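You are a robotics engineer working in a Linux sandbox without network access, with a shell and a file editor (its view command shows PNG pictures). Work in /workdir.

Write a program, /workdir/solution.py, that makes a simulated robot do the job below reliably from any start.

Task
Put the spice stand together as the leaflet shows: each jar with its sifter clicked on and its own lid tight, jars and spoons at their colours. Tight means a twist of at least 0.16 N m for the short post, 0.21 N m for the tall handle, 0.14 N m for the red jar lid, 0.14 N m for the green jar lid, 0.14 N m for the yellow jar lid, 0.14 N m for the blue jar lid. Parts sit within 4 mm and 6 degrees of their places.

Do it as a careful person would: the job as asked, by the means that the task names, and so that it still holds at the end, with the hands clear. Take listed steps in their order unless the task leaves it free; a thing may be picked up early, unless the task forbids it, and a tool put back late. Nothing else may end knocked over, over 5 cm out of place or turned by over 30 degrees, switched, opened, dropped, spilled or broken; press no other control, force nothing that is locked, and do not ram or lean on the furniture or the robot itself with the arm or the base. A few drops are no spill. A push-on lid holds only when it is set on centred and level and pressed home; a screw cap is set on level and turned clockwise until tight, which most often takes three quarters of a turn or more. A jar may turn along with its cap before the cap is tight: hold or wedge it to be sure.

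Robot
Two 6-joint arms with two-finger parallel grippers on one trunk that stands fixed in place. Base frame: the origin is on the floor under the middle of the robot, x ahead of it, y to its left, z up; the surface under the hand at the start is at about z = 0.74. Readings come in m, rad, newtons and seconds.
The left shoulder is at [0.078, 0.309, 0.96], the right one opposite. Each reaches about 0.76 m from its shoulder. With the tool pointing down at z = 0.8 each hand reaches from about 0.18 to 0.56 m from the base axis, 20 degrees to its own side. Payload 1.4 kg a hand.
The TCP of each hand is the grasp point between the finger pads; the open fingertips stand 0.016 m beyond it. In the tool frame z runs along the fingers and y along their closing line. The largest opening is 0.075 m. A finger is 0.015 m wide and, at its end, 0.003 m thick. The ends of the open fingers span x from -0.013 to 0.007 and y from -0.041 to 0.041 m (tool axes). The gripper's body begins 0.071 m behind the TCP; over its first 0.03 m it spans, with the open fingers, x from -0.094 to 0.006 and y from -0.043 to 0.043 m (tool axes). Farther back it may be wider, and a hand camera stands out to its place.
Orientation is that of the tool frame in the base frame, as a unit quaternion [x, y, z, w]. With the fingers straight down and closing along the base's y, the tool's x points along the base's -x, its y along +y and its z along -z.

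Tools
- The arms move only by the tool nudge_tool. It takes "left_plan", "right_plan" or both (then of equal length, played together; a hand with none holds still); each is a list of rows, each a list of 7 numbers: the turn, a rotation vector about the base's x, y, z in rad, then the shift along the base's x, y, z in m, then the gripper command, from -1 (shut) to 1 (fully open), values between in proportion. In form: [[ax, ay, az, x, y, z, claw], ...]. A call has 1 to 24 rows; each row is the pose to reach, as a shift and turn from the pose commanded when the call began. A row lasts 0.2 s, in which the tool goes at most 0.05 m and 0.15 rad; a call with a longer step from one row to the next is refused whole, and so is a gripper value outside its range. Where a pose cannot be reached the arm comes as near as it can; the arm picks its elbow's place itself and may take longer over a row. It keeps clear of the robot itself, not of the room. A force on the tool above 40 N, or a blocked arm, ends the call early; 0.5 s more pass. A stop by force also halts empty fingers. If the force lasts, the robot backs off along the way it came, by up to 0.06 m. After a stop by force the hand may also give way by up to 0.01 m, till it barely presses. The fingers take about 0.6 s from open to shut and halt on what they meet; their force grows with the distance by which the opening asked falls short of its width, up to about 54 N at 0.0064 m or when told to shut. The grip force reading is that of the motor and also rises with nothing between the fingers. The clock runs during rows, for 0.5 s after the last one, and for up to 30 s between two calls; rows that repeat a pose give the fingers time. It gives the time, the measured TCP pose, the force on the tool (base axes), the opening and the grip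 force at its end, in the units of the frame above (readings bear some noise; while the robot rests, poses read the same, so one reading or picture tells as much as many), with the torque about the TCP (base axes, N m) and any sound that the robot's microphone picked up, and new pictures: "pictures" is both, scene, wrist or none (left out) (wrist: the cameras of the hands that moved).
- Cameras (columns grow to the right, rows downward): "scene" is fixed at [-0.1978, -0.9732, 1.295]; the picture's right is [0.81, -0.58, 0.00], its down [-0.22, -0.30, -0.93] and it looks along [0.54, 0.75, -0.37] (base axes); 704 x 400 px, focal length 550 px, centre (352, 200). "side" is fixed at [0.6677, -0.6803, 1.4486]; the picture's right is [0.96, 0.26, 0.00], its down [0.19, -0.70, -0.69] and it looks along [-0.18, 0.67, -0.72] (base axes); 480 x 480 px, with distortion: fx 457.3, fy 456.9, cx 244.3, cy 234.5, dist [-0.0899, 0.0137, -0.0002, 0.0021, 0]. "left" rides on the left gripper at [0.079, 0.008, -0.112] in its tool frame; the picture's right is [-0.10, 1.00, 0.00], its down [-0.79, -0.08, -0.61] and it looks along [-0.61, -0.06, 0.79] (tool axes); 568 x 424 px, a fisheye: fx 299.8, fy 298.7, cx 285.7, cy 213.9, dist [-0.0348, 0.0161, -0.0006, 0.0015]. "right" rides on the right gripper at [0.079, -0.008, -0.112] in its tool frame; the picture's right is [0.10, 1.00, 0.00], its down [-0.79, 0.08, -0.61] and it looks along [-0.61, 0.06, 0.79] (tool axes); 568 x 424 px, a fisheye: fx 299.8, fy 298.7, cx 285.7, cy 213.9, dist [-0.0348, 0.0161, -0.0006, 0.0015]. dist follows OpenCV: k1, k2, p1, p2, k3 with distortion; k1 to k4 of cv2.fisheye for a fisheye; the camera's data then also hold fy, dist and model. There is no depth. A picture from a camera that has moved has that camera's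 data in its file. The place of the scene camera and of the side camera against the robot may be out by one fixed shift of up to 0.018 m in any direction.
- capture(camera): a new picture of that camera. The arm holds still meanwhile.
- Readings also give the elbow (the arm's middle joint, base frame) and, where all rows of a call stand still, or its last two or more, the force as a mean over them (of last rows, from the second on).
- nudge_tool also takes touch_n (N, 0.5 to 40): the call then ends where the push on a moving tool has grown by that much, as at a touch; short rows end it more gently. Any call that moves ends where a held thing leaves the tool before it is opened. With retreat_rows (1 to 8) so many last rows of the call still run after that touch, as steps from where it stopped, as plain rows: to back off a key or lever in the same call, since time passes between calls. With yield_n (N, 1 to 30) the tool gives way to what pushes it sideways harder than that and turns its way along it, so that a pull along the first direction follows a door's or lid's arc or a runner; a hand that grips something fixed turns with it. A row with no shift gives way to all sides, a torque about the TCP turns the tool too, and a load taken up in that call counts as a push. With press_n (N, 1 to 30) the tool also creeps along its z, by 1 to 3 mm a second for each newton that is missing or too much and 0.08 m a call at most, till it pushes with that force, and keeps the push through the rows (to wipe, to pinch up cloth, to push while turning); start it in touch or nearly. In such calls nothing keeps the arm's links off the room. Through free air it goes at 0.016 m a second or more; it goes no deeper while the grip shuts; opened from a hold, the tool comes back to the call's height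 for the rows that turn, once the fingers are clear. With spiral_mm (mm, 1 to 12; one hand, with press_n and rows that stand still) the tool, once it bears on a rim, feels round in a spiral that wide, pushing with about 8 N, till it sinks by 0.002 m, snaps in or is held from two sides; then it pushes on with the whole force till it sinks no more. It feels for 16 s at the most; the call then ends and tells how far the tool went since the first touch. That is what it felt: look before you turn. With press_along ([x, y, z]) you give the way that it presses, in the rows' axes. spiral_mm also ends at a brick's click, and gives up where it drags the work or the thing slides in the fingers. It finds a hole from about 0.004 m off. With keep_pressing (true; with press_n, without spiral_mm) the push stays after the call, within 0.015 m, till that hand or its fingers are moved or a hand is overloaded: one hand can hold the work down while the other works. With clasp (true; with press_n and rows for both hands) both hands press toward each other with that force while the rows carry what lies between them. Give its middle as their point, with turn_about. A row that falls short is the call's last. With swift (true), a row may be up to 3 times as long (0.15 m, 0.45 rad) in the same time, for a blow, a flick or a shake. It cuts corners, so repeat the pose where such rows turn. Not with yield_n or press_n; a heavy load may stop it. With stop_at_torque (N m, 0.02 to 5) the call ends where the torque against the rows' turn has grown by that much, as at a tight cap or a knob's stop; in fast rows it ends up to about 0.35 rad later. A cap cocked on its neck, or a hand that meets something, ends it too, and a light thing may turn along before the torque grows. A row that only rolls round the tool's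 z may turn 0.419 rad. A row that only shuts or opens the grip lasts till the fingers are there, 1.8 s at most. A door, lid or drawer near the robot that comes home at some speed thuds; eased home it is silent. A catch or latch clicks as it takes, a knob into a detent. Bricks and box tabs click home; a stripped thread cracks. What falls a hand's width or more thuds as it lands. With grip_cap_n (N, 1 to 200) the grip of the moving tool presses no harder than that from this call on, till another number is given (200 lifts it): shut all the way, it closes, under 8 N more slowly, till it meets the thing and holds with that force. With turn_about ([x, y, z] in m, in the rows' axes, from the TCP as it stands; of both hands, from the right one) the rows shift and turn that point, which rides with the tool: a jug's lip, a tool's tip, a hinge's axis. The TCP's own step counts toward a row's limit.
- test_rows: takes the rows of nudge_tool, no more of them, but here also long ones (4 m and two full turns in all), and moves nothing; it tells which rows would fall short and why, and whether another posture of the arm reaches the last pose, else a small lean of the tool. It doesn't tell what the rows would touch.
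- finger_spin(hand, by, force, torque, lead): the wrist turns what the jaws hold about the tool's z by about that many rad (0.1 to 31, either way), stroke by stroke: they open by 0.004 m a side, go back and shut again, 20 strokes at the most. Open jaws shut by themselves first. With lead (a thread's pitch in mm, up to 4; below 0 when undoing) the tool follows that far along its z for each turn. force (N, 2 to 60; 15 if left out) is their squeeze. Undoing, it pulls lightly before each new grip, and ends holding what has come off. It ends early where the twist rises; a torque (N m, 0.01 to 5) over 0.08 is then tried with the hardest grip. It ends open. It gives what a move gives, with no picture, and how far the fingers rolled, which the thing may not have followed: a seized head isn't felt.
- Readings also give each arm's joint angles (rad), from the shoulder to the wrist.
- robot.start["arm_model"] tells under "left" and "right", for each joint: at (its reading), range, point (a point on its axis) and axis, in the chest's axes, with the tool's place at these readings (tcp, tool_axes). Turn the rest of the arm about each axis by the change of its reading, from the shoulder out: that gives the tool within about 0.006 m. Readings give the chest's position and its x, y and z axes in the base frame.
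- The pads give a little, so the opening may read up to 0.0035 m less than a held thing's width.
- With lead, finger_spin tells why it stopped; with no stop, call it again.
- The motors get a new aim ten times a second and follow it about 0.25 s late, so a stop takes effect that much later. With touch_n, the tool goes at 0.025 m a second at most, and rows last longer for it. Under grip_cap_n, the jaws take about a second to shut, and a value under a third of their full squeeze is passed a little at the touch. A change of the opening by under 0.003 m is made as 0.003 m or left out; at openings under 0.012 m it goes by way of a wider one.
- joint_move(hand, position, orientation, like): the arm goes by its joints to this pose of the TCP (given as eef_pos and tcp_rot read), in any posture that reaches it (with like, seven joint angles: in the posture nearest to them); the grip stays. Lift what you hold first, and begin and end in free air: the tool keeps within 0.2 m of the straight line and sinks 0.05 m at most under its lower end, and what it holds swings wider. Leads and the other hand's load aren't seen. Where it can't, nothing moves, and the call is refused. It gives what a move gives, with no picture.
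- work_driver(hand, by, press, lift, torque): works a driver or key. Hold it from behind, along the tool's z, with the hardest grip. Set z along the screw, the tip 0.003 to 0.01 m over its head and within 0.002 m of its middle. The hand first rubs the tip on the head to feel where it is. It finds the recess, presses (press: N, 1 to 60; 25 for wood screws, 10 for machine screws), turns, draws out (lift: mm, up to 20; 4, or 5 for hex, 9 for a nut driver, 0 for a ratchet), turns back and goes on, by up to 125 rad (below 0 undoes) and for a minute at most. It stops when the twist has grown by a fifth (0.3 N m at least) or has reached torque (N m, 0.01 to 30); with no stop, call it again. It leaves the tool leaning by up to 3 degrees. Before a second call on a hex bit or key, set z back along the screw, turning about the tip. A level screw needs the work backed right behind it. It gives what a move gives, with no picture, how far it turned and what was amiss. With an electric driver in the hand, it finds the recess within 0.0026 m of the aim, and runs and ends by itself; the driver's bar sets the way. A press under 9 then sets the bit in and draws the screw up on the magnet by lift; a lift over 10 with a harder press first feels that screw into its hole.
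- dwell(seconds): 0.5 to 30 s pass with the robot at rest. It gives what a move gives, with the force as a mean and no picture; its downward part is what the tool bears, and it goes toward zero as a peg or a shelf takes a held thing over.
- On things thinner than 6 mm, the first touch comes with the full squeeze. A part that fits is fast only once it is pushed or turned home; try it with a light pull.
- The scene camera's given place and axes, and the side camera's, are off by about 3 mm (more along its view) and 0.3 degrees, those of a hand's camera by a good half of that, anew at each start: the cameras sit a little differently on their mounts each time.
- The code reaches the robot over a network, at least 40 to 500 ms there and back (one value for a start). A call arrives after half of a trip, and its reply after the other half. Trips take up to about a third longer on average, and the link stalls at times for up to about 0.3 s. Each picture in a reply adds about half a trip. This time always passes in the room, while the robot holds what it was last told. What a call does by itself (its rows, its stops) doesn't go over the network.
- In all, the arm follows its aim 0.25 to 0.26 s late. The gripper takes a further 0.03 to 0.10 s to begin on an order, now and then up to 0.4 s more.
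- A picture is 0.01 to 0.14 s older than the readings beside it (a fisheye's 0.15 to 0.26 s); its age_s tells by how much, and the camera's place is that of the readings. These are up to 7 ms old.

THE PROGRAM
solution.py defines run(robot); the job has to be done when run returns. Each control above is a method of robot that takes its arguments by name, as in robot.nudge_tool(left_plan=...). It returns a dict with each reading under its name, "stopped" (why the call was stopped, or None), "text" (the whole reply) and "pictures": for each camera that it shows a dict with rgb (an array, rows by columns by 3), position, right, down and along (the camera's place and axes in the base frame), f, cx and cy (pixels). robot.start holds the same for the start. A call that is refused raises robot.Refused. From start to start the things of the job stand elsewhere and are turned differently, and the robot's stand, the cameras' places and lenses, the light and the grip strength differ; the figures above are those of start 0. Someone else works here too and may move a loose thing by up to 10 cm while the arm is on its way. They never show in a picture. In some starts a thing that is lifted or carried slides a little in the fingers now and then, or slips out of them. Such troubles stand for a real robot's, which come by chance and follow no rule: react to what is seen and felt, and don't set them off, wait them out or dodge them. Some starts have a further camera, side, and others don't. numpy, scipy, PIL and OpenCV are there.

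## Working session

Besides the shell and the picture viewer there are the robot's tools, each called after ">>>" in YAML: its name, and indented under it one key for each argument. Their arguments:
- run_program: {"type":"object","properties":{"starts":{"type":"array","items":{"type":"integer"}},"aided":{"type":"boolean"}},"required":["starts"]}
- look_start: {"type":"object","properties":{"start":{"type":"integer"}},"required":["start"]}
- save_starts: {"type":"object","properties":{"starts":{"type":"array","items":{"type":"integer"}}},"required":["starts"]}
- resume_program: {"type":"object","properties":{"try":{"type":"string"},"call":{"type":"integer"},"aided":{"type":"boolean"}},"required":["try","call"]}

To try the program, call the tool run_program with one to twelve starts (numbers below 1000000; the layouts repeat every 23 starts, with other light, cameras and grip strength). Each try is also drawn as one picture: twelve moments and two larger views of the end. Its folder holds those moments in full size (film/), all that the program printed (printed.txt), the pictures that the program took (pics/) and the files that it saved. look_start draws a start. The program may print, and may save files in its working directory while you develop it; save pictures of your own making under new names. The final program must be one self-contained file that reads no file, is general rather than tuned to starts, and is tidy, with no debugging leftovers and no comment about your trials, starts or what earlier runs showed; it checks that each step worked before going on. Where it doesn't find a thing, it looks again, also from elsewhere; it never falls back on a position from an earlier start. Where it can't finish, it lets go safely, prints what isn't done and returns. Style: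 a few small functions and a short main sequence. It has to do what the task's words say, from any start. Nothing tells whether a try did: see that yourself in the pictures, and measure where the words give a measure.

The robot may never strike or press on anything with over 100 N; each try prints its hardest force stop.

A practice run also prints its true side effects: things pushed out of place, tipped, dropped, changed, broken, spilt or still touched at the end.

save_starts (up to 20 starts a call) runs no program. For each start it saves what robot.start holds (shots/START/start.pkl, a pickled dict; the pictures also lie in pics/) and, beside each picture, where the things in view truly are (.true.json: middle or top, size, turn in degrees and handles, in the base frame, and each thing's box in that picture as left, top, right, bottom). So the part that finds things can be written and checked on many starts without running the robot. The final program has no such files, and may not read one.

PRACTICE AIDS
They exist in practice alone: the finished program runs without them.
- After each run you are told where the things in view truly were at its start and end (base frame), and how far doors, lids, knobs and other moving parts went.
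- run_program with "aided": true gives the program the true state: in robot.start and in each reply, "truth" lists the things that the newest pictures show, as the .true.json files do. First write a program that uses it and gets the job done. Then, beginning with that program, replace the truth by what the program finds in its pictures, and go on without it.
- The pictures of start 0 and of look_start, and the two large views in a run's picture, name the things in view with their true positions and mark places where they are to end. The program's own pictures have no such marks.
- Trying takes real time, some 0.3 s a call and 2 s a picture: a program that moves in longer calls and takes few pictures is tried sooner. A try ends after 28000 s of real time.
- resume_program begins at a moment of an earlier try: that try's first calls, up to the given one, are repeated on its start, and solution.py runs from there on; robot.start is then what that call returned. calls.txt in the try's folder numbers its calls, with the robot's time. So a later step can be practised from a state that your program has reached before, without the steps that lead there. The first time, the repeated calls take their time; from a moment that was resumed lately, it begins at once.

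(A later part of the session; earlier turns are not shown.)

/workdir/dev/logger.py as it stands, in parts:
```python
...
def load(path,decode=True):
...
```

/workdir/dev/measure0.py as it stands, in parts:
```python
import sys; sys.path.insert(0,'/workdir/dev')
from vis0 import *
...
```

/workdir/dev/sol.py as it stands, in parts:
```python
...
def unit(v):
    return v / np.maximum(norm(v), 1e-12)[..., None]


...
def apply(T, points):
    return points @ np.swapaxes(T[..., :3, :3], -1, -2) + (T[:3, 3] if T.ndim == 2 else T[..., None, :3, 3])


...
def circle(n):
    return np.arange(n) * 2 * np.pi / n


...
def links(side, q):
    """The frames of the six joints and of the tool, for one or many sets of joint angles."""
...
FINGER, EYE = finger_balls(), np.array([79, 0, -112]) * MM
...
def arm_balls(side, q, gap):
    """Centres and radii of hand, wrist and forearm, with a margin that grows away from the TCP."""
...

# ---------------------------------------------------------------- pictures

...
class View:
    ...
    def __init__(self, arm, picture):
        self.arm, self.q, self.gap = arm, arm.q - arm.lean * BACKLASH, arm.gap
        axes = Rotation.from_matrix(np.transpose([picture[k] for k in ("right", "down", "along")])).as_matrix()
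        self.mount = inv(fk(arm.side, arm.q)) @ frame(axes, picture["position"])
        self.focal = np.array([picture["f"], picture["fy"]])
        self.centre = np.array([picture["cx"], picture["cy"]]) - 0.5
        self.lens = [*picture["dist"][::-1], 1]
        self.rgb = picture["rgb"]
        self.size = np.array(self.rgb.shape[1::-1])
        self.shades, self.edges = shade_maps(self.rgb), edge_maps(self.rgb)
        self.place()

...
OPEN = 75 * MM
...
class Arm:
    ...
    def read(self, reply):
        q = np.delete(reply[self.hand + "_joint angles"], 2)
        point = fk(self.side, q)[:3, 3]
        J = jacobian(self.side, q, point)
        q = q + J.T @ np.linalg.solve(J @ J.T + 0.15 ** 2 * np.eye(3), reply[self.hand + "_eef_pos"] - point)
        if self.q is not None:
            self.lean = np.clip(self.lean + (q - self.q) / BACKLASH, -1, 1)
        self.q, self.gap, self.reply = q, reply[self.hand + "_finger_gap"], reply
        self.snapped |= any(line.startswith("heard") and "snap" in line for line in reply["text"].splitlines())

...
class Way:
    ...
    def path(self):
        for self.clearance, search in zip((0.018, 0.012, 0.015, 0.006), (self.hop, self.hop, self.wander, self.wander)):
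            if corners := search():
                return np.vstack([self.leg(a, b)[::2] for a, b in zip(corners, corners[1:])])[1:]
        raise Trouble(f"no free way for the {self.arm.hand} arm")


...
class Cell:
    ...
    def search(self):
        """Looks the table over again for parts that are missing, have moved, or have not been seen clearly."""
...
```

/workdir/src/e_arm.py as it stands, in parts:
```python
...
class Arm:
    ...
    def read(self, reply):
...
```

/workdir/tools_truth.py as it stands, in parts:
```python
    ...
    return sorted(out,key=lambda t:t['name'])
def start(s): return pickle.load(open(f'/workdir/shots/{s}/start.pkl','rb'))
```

View /workdir/pics/sheet.jpg

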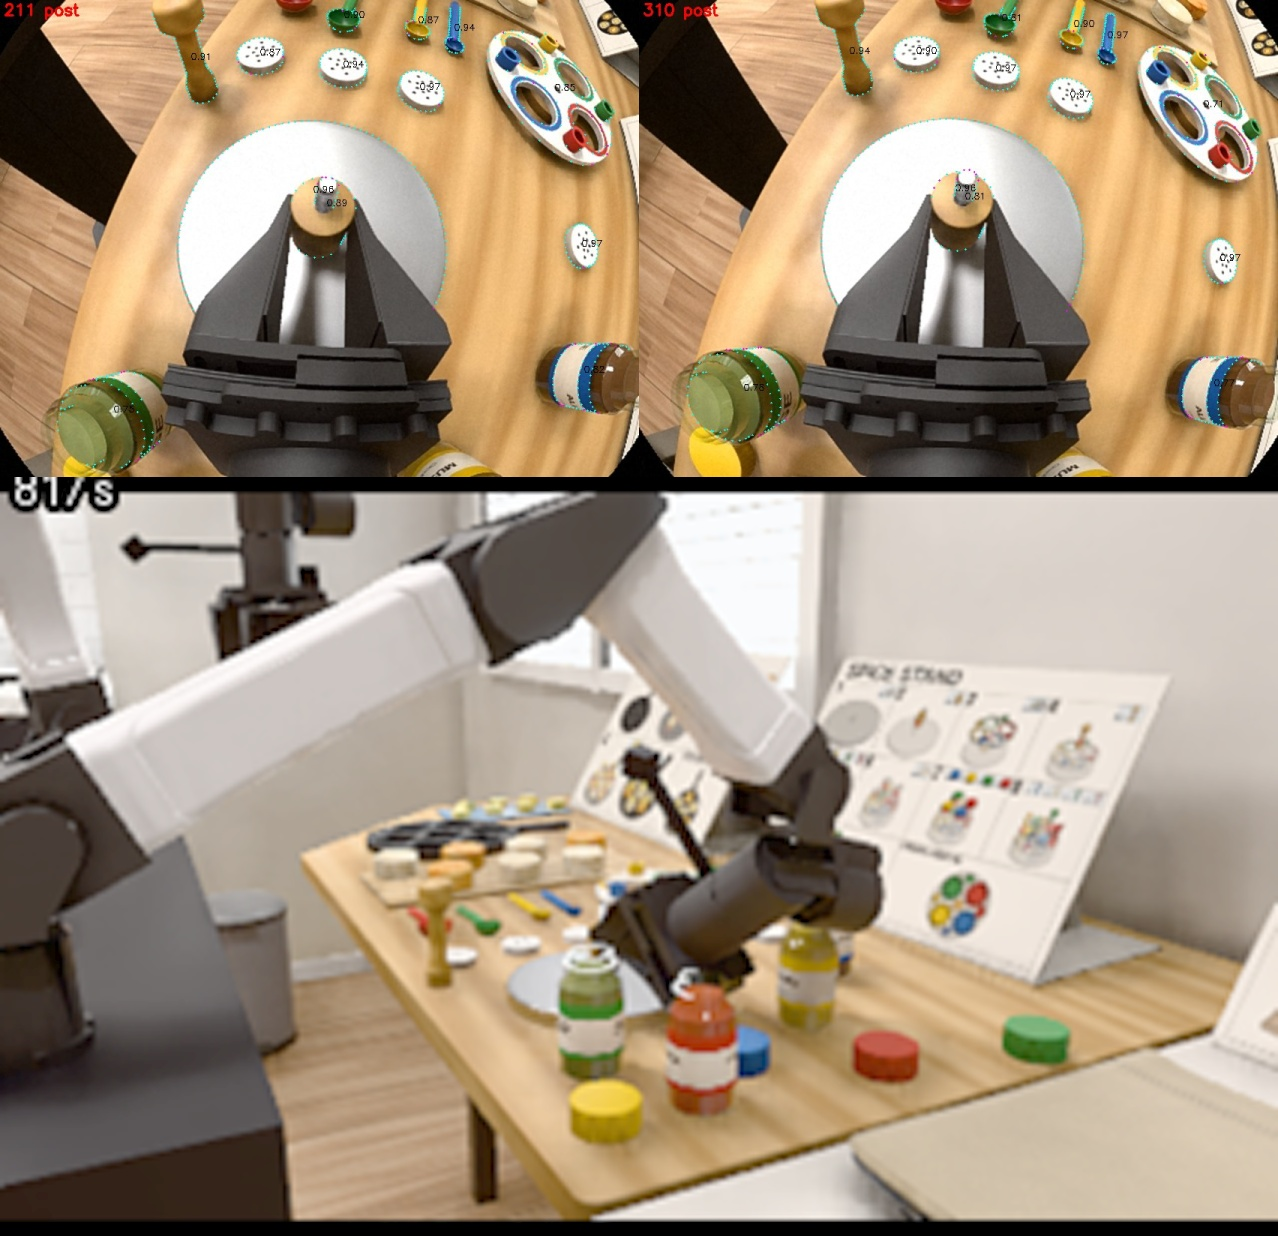

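```bash
cd /workdir && ls shots | tr '\n' ' '; ls shots/0 shots/0/pics; cat > dev/t_armshape.py <<'E'
import sys; sys.path[:0]=['/workdir/dev','/workdir']
import sol,pickle
from sol import *
def proj(c,P):
    A=np.array([c['right'],c['down'],c['along']]); s=(P-c['position'])@A.T
    K=np.array([[c['f'],0,c['cx']],[0,c.get('fy',c['f']),c['cy']],[0,0,1.]])
    return cv2.projectPoints(s,np.zeros(3),np.zeros(3),K,np.array(c.get('dist',[0]*5),float))[0][:,0],c['f']/s[:,2]
out=[]
for spec in sys.argv[1:]:
    s,cam,hand=spec.split(':'); st=pickle.load(open(f'shots/{s}/start.pkl','rb')); c=st['pictures'][cam]; side=1 if hand=='left' else -1
    q=np.delete(st[hand+'_joint angles'],2); cen,r=arm_balls(side,q,OPEN); ch=links(side,q)
    u,k=proj(c,ch[4][None,:3,3]); z=2200/k[0]
    M=np.array([[z,0,320-z*u[0,0]],[0,z,300-z*u[0,1]]])
    im=cv2.warpAffine((255*(c['rgb'][...,::-1]/255.)**.5).astype(np.uint8),M,(640,640),flags=cv2.INTER_CUBIC)
    U,K=proj(c,cen)
    for p,kk,rr in list(zip(U,K,r))[2*len(FINGER):]: cv2.circle(im,tuple((M@[*(p-.5),1]).astype(int).tolist()),int(kk*rr*z),(0,255,255),1)
    for ax,col in zip(range(3),((0,0,255),(0,255,0),(255,0,0))):
        for t in np.arange(0,.101,.02):
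            p=proj(c,apply(ch[4],np.eye(3)[ax]*t)[None])[0][0]; cv2.circle(im,tuple((M@[*(p-.5),1]).astype(int).tolist()),3,col,-1)
    cv2.putText(im,spec,(5,20),0,.7,(0,0,255),2); out.append(im)
out+=[out[0]*0]*(len(out)%2)
cv2.imwrite('pics/sheet.jpg',np.vstack([np.hstack(out[i:i+2]) for i in range(0,len(out),2)]))
E
python3 - <<'E'
import pickle,glob,sys
sys.path[:0]=['/workdir/dev']
from sol import *
for s in range(23):
    st=pickle.load(open(f'/workdir/shots/{s}/start.pkl','rb'))
    o=[]
    for cam in ('scene','side'):
        if cam in st['pictures']:
            c=st['pictures'][cam]; A=np.array([c['right'],c['down'],c['along']])
            for hand,side in (('left',1),('right',-1)):
                k=links(side,np.delete(st[hand+'_joint angles'],2))[4]; v=A@(k[:3,3]-c['position']); u=v[:2]/v[2]*c['f']+[c['cx'],c['cy']]
                if (u>50).all() and (u<np.array(c['rgb'].shape[1::-1])-50).all(): o.append('%s:%s d%.2f x%.2f'%(cam,hand,v[2],unit(k[:3,3]-c['position'])@k[:3,0]))
    print(s,*o)
E
```

```text
0 1 10 100 103 104 105 106 107 11 110 113 12 120 13 14 15 16 17 18 19 2 20 21 22 23 24 25 26 27 28 29 3 30 31 32 33 34 35 36 37 38 39 4 5 6 69 7 72 74 75 77 78 79 8 85 86 88 89 9 91 93 94 96 99 shots/0:
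pics
start.pkl

shots/0/pics:
000_left.json
000_left.png
000_left.true.json
000_right.json
000_right.png
000_right.true.json
000_scene.json
000_scene.png
000_scene.true.json
000_side.json
000_side.png
000_side.true.json
0 scene:right d0.93 x0.78 side:right d0.57 x-0.28
1 side:left d0.51 x0.36 side:right d0.74 x-0.19
2 scene:left d1.30 x-0.61 scene:right d1.05 x0.51 side:left d0.79 x-0.66 side:right d0.61 x0.28
3 side:right d0.89 x-0.17
4 scene:left d1.26 x-0.51 scene:right d1.00 x0.43 side:left d1.61 x-0.67 side:right d1.39 x0.12
5 side:left d1.56 x-0.63 side:right d1.41 x0.18
6 scene:left d1.19 x0.77
7 side:left d1.53 x-0.34 side:right d1.30 x0.58
8 side:left d0.82 x-0.34 side:right d0.63 x0.52
9 side:right d0.63 x-0.37
10 side:left d0.63 x-0.18 side:right d0.76 x-0.61
11 scene:left d1.32 x-0.84 scene:right d0.84 x-0.96 side:left d0.81 x-0.81
12 side:left d1.55 x-0.74 side:right d1.34 x0.20
13 scene:right d0.51 x-0.99 side:left d0.52 x0.26
14 scene:left d1.19 x-0.33 scene:right d0.93 x0.53 side:left d0.58 x0.45 side:right d0.86 x-0.26
15 side:left d1.28 x0.56 side:right d1.71 x0.61
16 side:left d0.64 x-0.34 side:right d0.70 x-0.77
17 side:left d0.51 x0.10
18 scene:left d1.50 x0.65 scene:right d0.98 x0.67 side:right d1.29 x-0.52
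19 side:left d1.58 x-0.87 side:right d1.34 x-0.20
20 side:left d0.54 x0.36
21 side:left d0.92 x0.27 side:right d1.15 x-0.34
22 side:left d1.58 x-0.51 side:right d1.36 x0.32
```

```bash
cd /workdir && python3 dev/t_armshape.py 17:side:left 0:side:right 13:side:left 13:scene:right
```

```text
(no output)
```

View /workdir/pics/sheet.jpg

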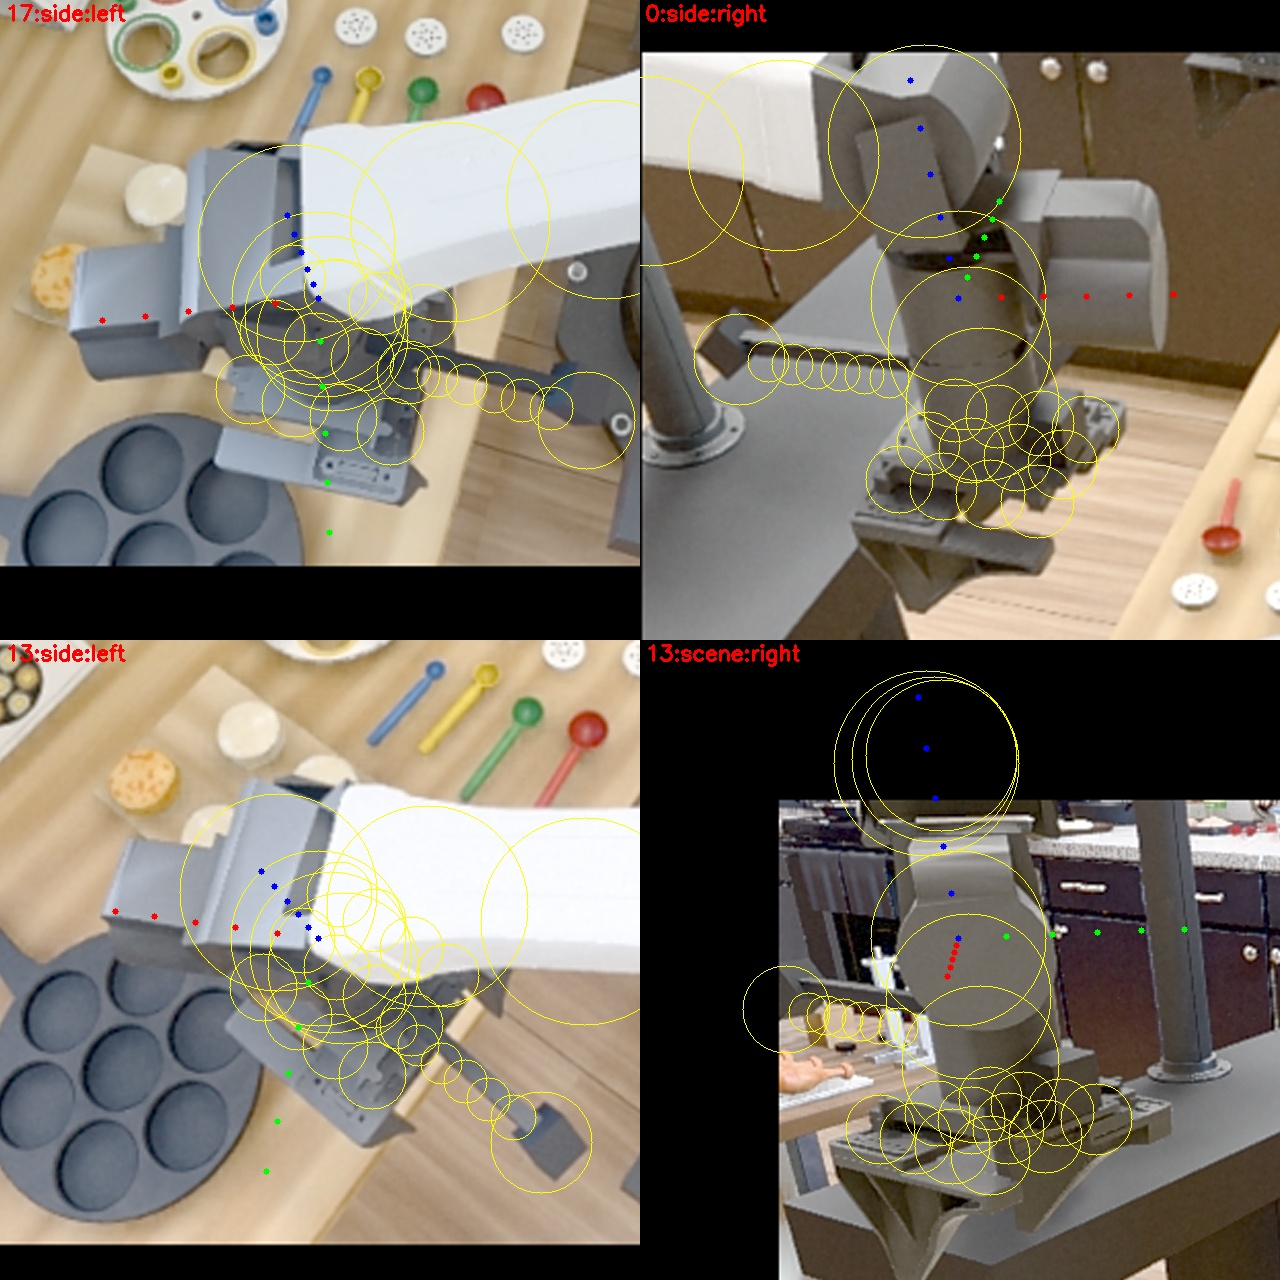

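```bash
cd /workdir; for f in $(grep -l "PULL" runs/*/log.txt runs/*/printed.txt 2>/dev/null); do echo "== $f"; grep -A14 "PULL" $f | grep -E "PULL|push \[|find|look.*(lid|post|handle|sifter)" | awk '/PULL/{n=0;print;next} /push/{n++;print;next} n>=2{print}' | cut -c1-140 | head -24; done 2>/dev/null | head -110
```

```text
== runs/039_start11/log.txt
[55 137s] CARRY l green lid PULL t-62 p62 i50 -> up [0.69, 0.08]
[67 169s]   push [-0. -0. -3.] off [ 0.2 -0.7  2.7] rot [-0.1  0.2 -0.2] F [-4.9, 1.7, 6.2] Mz 0.00 axis 0.00
[68 173s]   push [-1.  0. -3.] off [-0.5 -0.5 -0.4] rot [-0.4  0.1 -0.4] F [5.3, -2.9, 1.8] Mz 0.09 axis 0.09
[72 178s]   look green lid 1.00 moved [ 4.7 -4.8  0. ] 0.0deg low:
[72 178s] PULLED green lid [-42.2  10.7  -0. ] False
[72 178s] CARRY l handle PULL t64 p35 i34 -> lying [0.42, 0.03]
[80 194s]   push [-0. -0. -3.] off [-16.9  11.3 -18. ] rot [2.8 3.5 0. ] F [-0.5, 1.4, 1.6] Mz 0.01 axis 0.00
[81 198s]   push [-1.  1. -3.] off [-12.1   7.3  -9. ] rot [ 2.1  2.3 -0.2] F [2.9, -3.8, -0.9] Mz 0.04 axis 0.04
[85 203s]   look handle 0.05 moved [ 0. -0. -0.] 0.0deg low: sifter 0.48
[85 203s] PULLED handle [-49.   40.2   0.2] True
[129 301s] CARRY l sifter PULL t-35 p35 i0 -> up [0.27, 0.04]
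[138 322s]   push [-0. -0. -3.] off [-0.5 -0.5  4.7] rot [-0.2 -0.3  0. ] F [-1.0, 1.9, 10.6] Mz 0.01 axis 0.01
[139 326s]   push [-1.  1. -3.] off [-12.4  14.   -7.7] rot [2.8 2.6 0.2] F [0.4, -1.5, -0.1] Mz 0.02 axis 0.02
[143 330s]   look sifter 0.80 moved [ 19.1 -20.1   0. ] 0.0deg low: red spoon 0.42
[143 330s] PULLED sifter [-24.2  32.8   0.2] False
== runs/039_start14/log.txt
[116 271s] CARRY r post PULL t-35 p55 i52 -> lying [0.72, -0.08]
[128 309s]   push [-0. -0. -3.] off [1.8 1.9 1.5] rot [0.5 0.  0.3] F [-3.1, -1.2, 6.5] Mz -0.05 axis -0.05
[129 312s]   push [-1. -0. -3.] off [-10.7  -4.2 -23.4] rot [-0.8  3.6 -0.2] F [5.0, 0.8, -0.7] Mz 0.06 axis 0.06
[133 318s]   look post 0.08 moved [ 0.   0.  -0.1] 0.0deg low:
[169 397s]   find red spoon 0.64 [0.351, 0.226] axis -88 16
[169 397s]   find post 0.50 [0.747, -0.077] axis -177 16
[179 431s]   look post 0.52 moved [ 1.1  1.4 -0. ] 2.8deg low:
[179 431s]   look post 0.75 moved [-0.6 -0.6  0.1] 0.5deg low:
[179 431s] CARRY r post PULL t-37 p55 i52 -> lying [0.73, -0.09]
[192 466s]   push [-0. -0. -3.] off [-0.4  4.6 -0.5] rot [0.1 0.1 0.8] F [-6.2, -2.2, 5.3] Mz 0.02 axis 0.02
[193 470s]   push [-1. -0. -3.] off [-10.5   0.2 -21.4] rot [-0.6  3.4  0.2] F [6.8, 1.3, -1.8] Mz 0.05 axis 0.05
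[197 475s]   look post 0.10 moved [-0.  0.  0.] 0.0deg low:
[233 557s]   find post 0.46 [0.746, -0.085] axis -166 16
[243 589s]   look post 0.60 moved [1.2 0.2 0. ] 0.5deg low:
[243 589s]   look post 0.83 moved [-0.5 -0.   0. ] 0.0deg low:
[243 589s]   look post 0.67 moved [-0.1  0.3  0. ] 0.3deg low:
[243 589s] CARRY r post PULL t-35 p55 i52 -> lying [0.73, -0.09]
[256 625s]   push [-0. -0. -3.] off [-0.7  3.7  1. ] rot [0.2 0.2 0.5] F [-7.0, -2.9, 4.8] Mz -0.05 axis -0.04
[257 628s]   push [-1. -0. -3.] off [ -9.3  -4.2 -21.8] rot [-0.9  3.8 -0.3] F [7.5, 2.5, -1.0] Mz 0.05 axis 0.05
[261 634s]   look post 0.02 moved [-0.  0.  0.] 0.0deg low: handle 0.48
[296 710s]   find post 0.43 [0.762, -0.173] axis -176 16
[303 731s]   look post 0.60 moved [0.6 0.4 0. ] 0.9deg low:
[303 731s]   look post 0.64 moved [-0.2  0.3  0. ] 0.4deg low:
[344 809s] CARRY r post PULL t-45 p45 i43 -> lying [0.74, -0.18]
== runs/039_start8/log.txt
[55 144s] CARRY r green lid PULL t-35 p35 i35 -> up [0.51, -0.23]
[63 164s]   push [-0. -0. -3.] off [-0.3 -1.2  2. ] rot [-0.3  0.2 -0.2] F [-0.5, 0.1, 6.3] Mz 0.02 axis 0.02
[64 167s]   push [-1. -0. -3.] off [-2.2 -0.1 -0.4] rot [0.3 0.6 0.5] F [3.1, 0.1, 2.0] Mz -0.02 axis -0.02
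[68 172s]   look green lid 0.94 moved [ 8.2 -0.5 -0. ] 0.0deg low: yellow jar 0.44
[68 172s] PULLED green lid [-42.6  -8.3   0.1] False
[68 172s] CARRY r handle PULL t122 p35 i34 -> lying [0.64, -0.29]
[81 201s]   push [-0. -0. -3.] off [-8.5 -0.8 -7.2] rot [-0.1  2.2  0. ] F [-2.8, 0.3, 7.1] Mz 0.08 axis 0.08
[82 205s]   push [-1. -0. -3.] off [-16.1  -3.1 -19.5] rot [-0.6  4.  -0.7] F [7.4, 0.0, -0.6] Mz 0.05 axis 0.05
[86 210s]   look handle 0.07 moved [-0.  -0.  -0.1] 0.0deg low:
[86 210s] PULLED handle [-65.8  -4.5  -0.3] True
[129 305s] CARRY l sifter PULL t35 p35 i34 -> up [0.55, -0.04]
[138 326s]   push [-0. -0. -3.] off [-2.3  0.6  1.4] rot [ 0.7  0.3 -0.1] F [-3.9, 3.1, 6.3] Mz -0.04 axis -0.04
[139 330s]   push [-1.  1. -3.] off [-1.8  0.2  0.3] rot [-0.3  0.3 -0.3] F [4.3, -2.2, 2.2] Mz 0.05 axis 0.05
[143 335s]   look sifter 0.92 moved [ 3.8 -1.4  0. ] 0.0deg low:
[143 335s] PULLED sifter [-38.1  26.6   0.4] False
== runs/040_start24/log.txt
[914 1833s] CARRY l sifter PULL t45 p45 i43 -> up [0.64, -0.0]
[924 1855s]   push [-0. -0. -3.] off [-1.2  0.   0.9] rot [ 0.3  0.2 -0.2] F [-4.2, 0.8, 6.2] Mz 0.04 axis 0.05
[925 1859s]   push [-1.  1. -3.] off [ 0.7 -0.6 -0.6] rot [-0.  -0.  -0.5] F [5.8, -3.4, 2.2] Mz 0.02 axis 0.02
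[929 1865s]   look sifter 1.00 moved [12.  -4.5 -0. ] 0.0deg low:
[929 1865s] CARRY l sifter PULL t35 p35 i34 -> up [0.6, 0.02]
[937 1881s]   push [-0. -0. -3.] off [-1.4  0.1  1. ] rot [0.8 0.4 0.2] F [-2.3, 1.7, 5.4] Mz -0.04 axis -0.04
[938 1885s]   push [-1.  1. -3.] off [ 1.3 -1.6 -0.4] rot [ 0.2 -0.1 -0.5] F [4.8, -2.6, 2.0] Mz 0.09 axis 0.09
[942 1890s]   look sifter 1.00 moved [ 3.5 -1.4 -0. ] 0.0deg low:
[942 1890s] CARRY l sifter PULL t35 p35 i34 -> up [0.57, 0.04]
[950 1906s]   push [-0. -0. -3.] off [-0.4  0.9  1.4] rot [0.7 0.5 0. ] F [-4.2, 1.3, 6.5] Mz -0.01 axis -0.00
[951 1910s]   push [-1.  1. -3.] off [ 0.7 -2.  -0.2] rot [-0.3  0.2 -0.6] F [4.6, -2.9, 1.9] Mz 0.05 axis 0.05
[955 1916s]   look sifter 0.97 moved [ 2.7 -1.6  0. ] 0.0deg low:
== runs/040_start25/log.txt
[1579 2917s] CARRY r green lid PULL t56 p55 i52 -> up [0.71, -0.23]
[1587 2933s]   push [-0. -0. -3.] off [ 1.8 -0.4  4. ] rot [ 0.2 -0.4 -0.3] F [-5.7, -0.3, 6.7] Mz 0.08 axis 0.08
[1588 2936s]   push [-1. -0. -3.] off [-0.6 -1.1 -4.3] rot [-0.   0.4 -0.5] F [5.2, 0.7, 0.5] Mz 0.05 axis 0.05
[1592 2941s]   look green lid 1.00 moved [ 2.4 -0.5 -0. ] 0.0deg low:
[1595 2948s]   look green lid 0.98 moved [ 0.2  0.3 -0. ] 0.0deg low:
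[1597 2951s]   look green lid 0.95 moved [ 0.3  0.3 -0. ] 0.0deg low:
[1599 2953s]   look green lid 0.88 moved [-0.1 -0.3  0. ] 0.0deg low:
== runs/040_start34/log.txt
[1441 3019s] CARRY l green lid PULL t-56 p55 i45 -> up [0.69, 0.08]
[1449 3036s]   push [-0. -0. -3.] off [ 0.4 -1.   3.5] rot [-0.2  0.  -0.2] F [-6.9, 2.3, 6.8] Mz 0.00 axis 0.00
[1450 3039s]   push [-1.  0. -3.] off [ 0.8  1.2 -0.3] rot [0.2 0.1 0.2] F [9.9, -4.4, 0.4] Mz -0.05 axis -0.05
[1454 3046s]   look green lid 1.00 moved [ 3.6 -0.2 -0. ] 0.0deg low:
[1456 3051s]   look green lid 0.98 moved [ 0.2  0.5 -0. ] 0.0deg low:
[1458 3054s]   look green lid 0.98 moved [ 0.2  0.2 -0. ] 0.0deg low:
[1460 3057s]   look green lid 0.95 moved [-0.1 -0.1 -0. ] 0.0deg low:
== runs/040_start38/log.txt
[827 1599s] CARRY l sifter PULL t35 p35 i34 -> up [0.63, 0.09]
[837 1620s]   push [-0. -0. -3.] off [-2.2  0.9  1.1] rot [ 0.3  0.7 -0.1] F [-3.2, 1.6, 4.8] Mz -0.01 axis -0.01
[838 1624s]   push [-1.  1. -3.] off [-1.1 -1.1 -0.5] rot [ 0.1  0.5 -0.3] F [5.3, -2.7, 2.3] Mz 0.05 axis 0.05
[842 1628s]   look sifter 0.97 moved [ 4.7 -1.4 -0. ] 0.0deg low:
== runs/040_start43/log.txt
[181 410s] CARRY l post PULL t-151 p62 i62 -> lying [0.69, 0.12]
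[190 430s]   push [-0. -0. -3.] off [2.3 0.4 0.6] rot [ 0.1 -0.   0.2] F [-4.8, 1.4, 5.5] Mz 0.00 axis -0.00
[191 433s]   push [-1.  0. -3.] off [-4.2 -0.2 -9.9] rot [ 0.8  1.6 -0.5] F [7.0, -1.2, 0.4] Mz 0.08 axis 0.08
[195 437s]   look post -1.00 moved [-0.  -0.  -0.1] 0.0deg low: plate 0.13
[234 525s]   look post -1.00 moved [-0. -0.  0.] 0.0deg low: plate 0.48
[236 527s]   look post -1.00 moved [ 0. -0.  0.] 0.0deg low: plate 0.22
[238 530s]   look post -1.00 moved [-0. -0.  0.] 0.0deg low: plate 0.22
[297 665s] CARRY l post PULL t-150 p62 i50 -> lying [0.68, 0.11]
[306 684s]   push [-0. -0. -3.] off [ -9.2   2.  -18.6] rot [1.  3.  0.4] F [-4.8, 1.3, 4.8] Mz -0.02 axis -0.02
[307 687s]   push [-1.  0. -3.] off [-0.5 -2.6  0.9] rot [-0.3 -0.1 -0.3] F [1.0, -0.8, 2.9] Mz 0.08 axis 0.08
[311 693s]   look post 0.18 moved [-0.  0. -0.] 0.0deg low: plate 0.05 sifter 0.00
[346 760s]   find plate 0.54 [0.617, 0.197] up 16
[346 760s]   find sifter 0.47 [0.586, 0.111] up 16
[346 760s]   find post 0.36 [0.769, 0.192] axis -10 16
[354 789s]   look post 0.87 moved [-0.3  0.5 -0. ] 0.5deg low:
[354 789s]   look post 0.68 moved [ 0.1  0.1 -0. ] 0.1deg low:
== runs/041_start88/log.txt
[127 285s] CARRY l green lid PULL t55 p55 i52 -> up [0.7, 0.01]
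```

```bash
cd /workdir && python3 - <<'E'
import glob,re,collections
rows=collections.defaultdict(list)
for f in sorted(glob.glob('runs/0[45]*/log.txt')):
    L=open(f).read().split('\n')
    for i,l in enumerate(L):
        m=re.search(r'(CARRY|MOVE) (\w) (post|handle) (h\d+) t(-?\d+) p(\d+) i(\d+)',l)
        if m:
            res='?'
            for k in L[i+1:i+30]:
                if 'TROUBLE' in k: res='MISS' if 'missed' in k else 'other'; break
                if 'push' in k or 'CARRY' in k or 'MOVE' in k: res='ok'; break
            if int(f[5:8])>=45: rows[(m[3],m[4] if m[4]=='h53' or m[3]=='handle' and m[4] in('h7','h84') else 'body',int(m[7])//15*15)].append(res if res=='ok' else res+f[5:-8])
for k in sorted(rows): print(k,dict(collections.Counter(rows[k])))
E
```

```text
('handle', 'body', 0) {'ok': 37}
('handle', 'body', 15) {'ok': 11}
('handle', 'body', 30) {'ok': 1}
('handle', 'body', 45) {'ok': 2}
('handle', 'h7', 0) {'other049_start124': 1, 'ok': 1}
('handle', 'h84', 0) {'other046_start100': 1, 'ok': 17}
('handle', 'h84', 15) {'ok': 5}
('handle', 'h84', 30) {'ok': 4}
('post', 'body', 0) {'ok': 32, 'other046_start106': 1, 'other049_start120': 1, 'other049_start126': 1, 'other053_start147': 1}
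('post', 'body', 15) {'ok': 14, 'other046_start106': 3, 'MISS046_start106': 1}
('post', 'body', 30) {'ok': 6, 'MISS049_start135': 1}
('post', 'h53', 15) {'ok': 1}
('post', 'h53', 30) {'ok': 3}
('post', 'h53', 45) {'ok': 2, 'other053_start140': 1, 'MISS053_start142': 1}
('post', 'h53', 60) {'ok': 1, 'MISS053_start142': 1}
```

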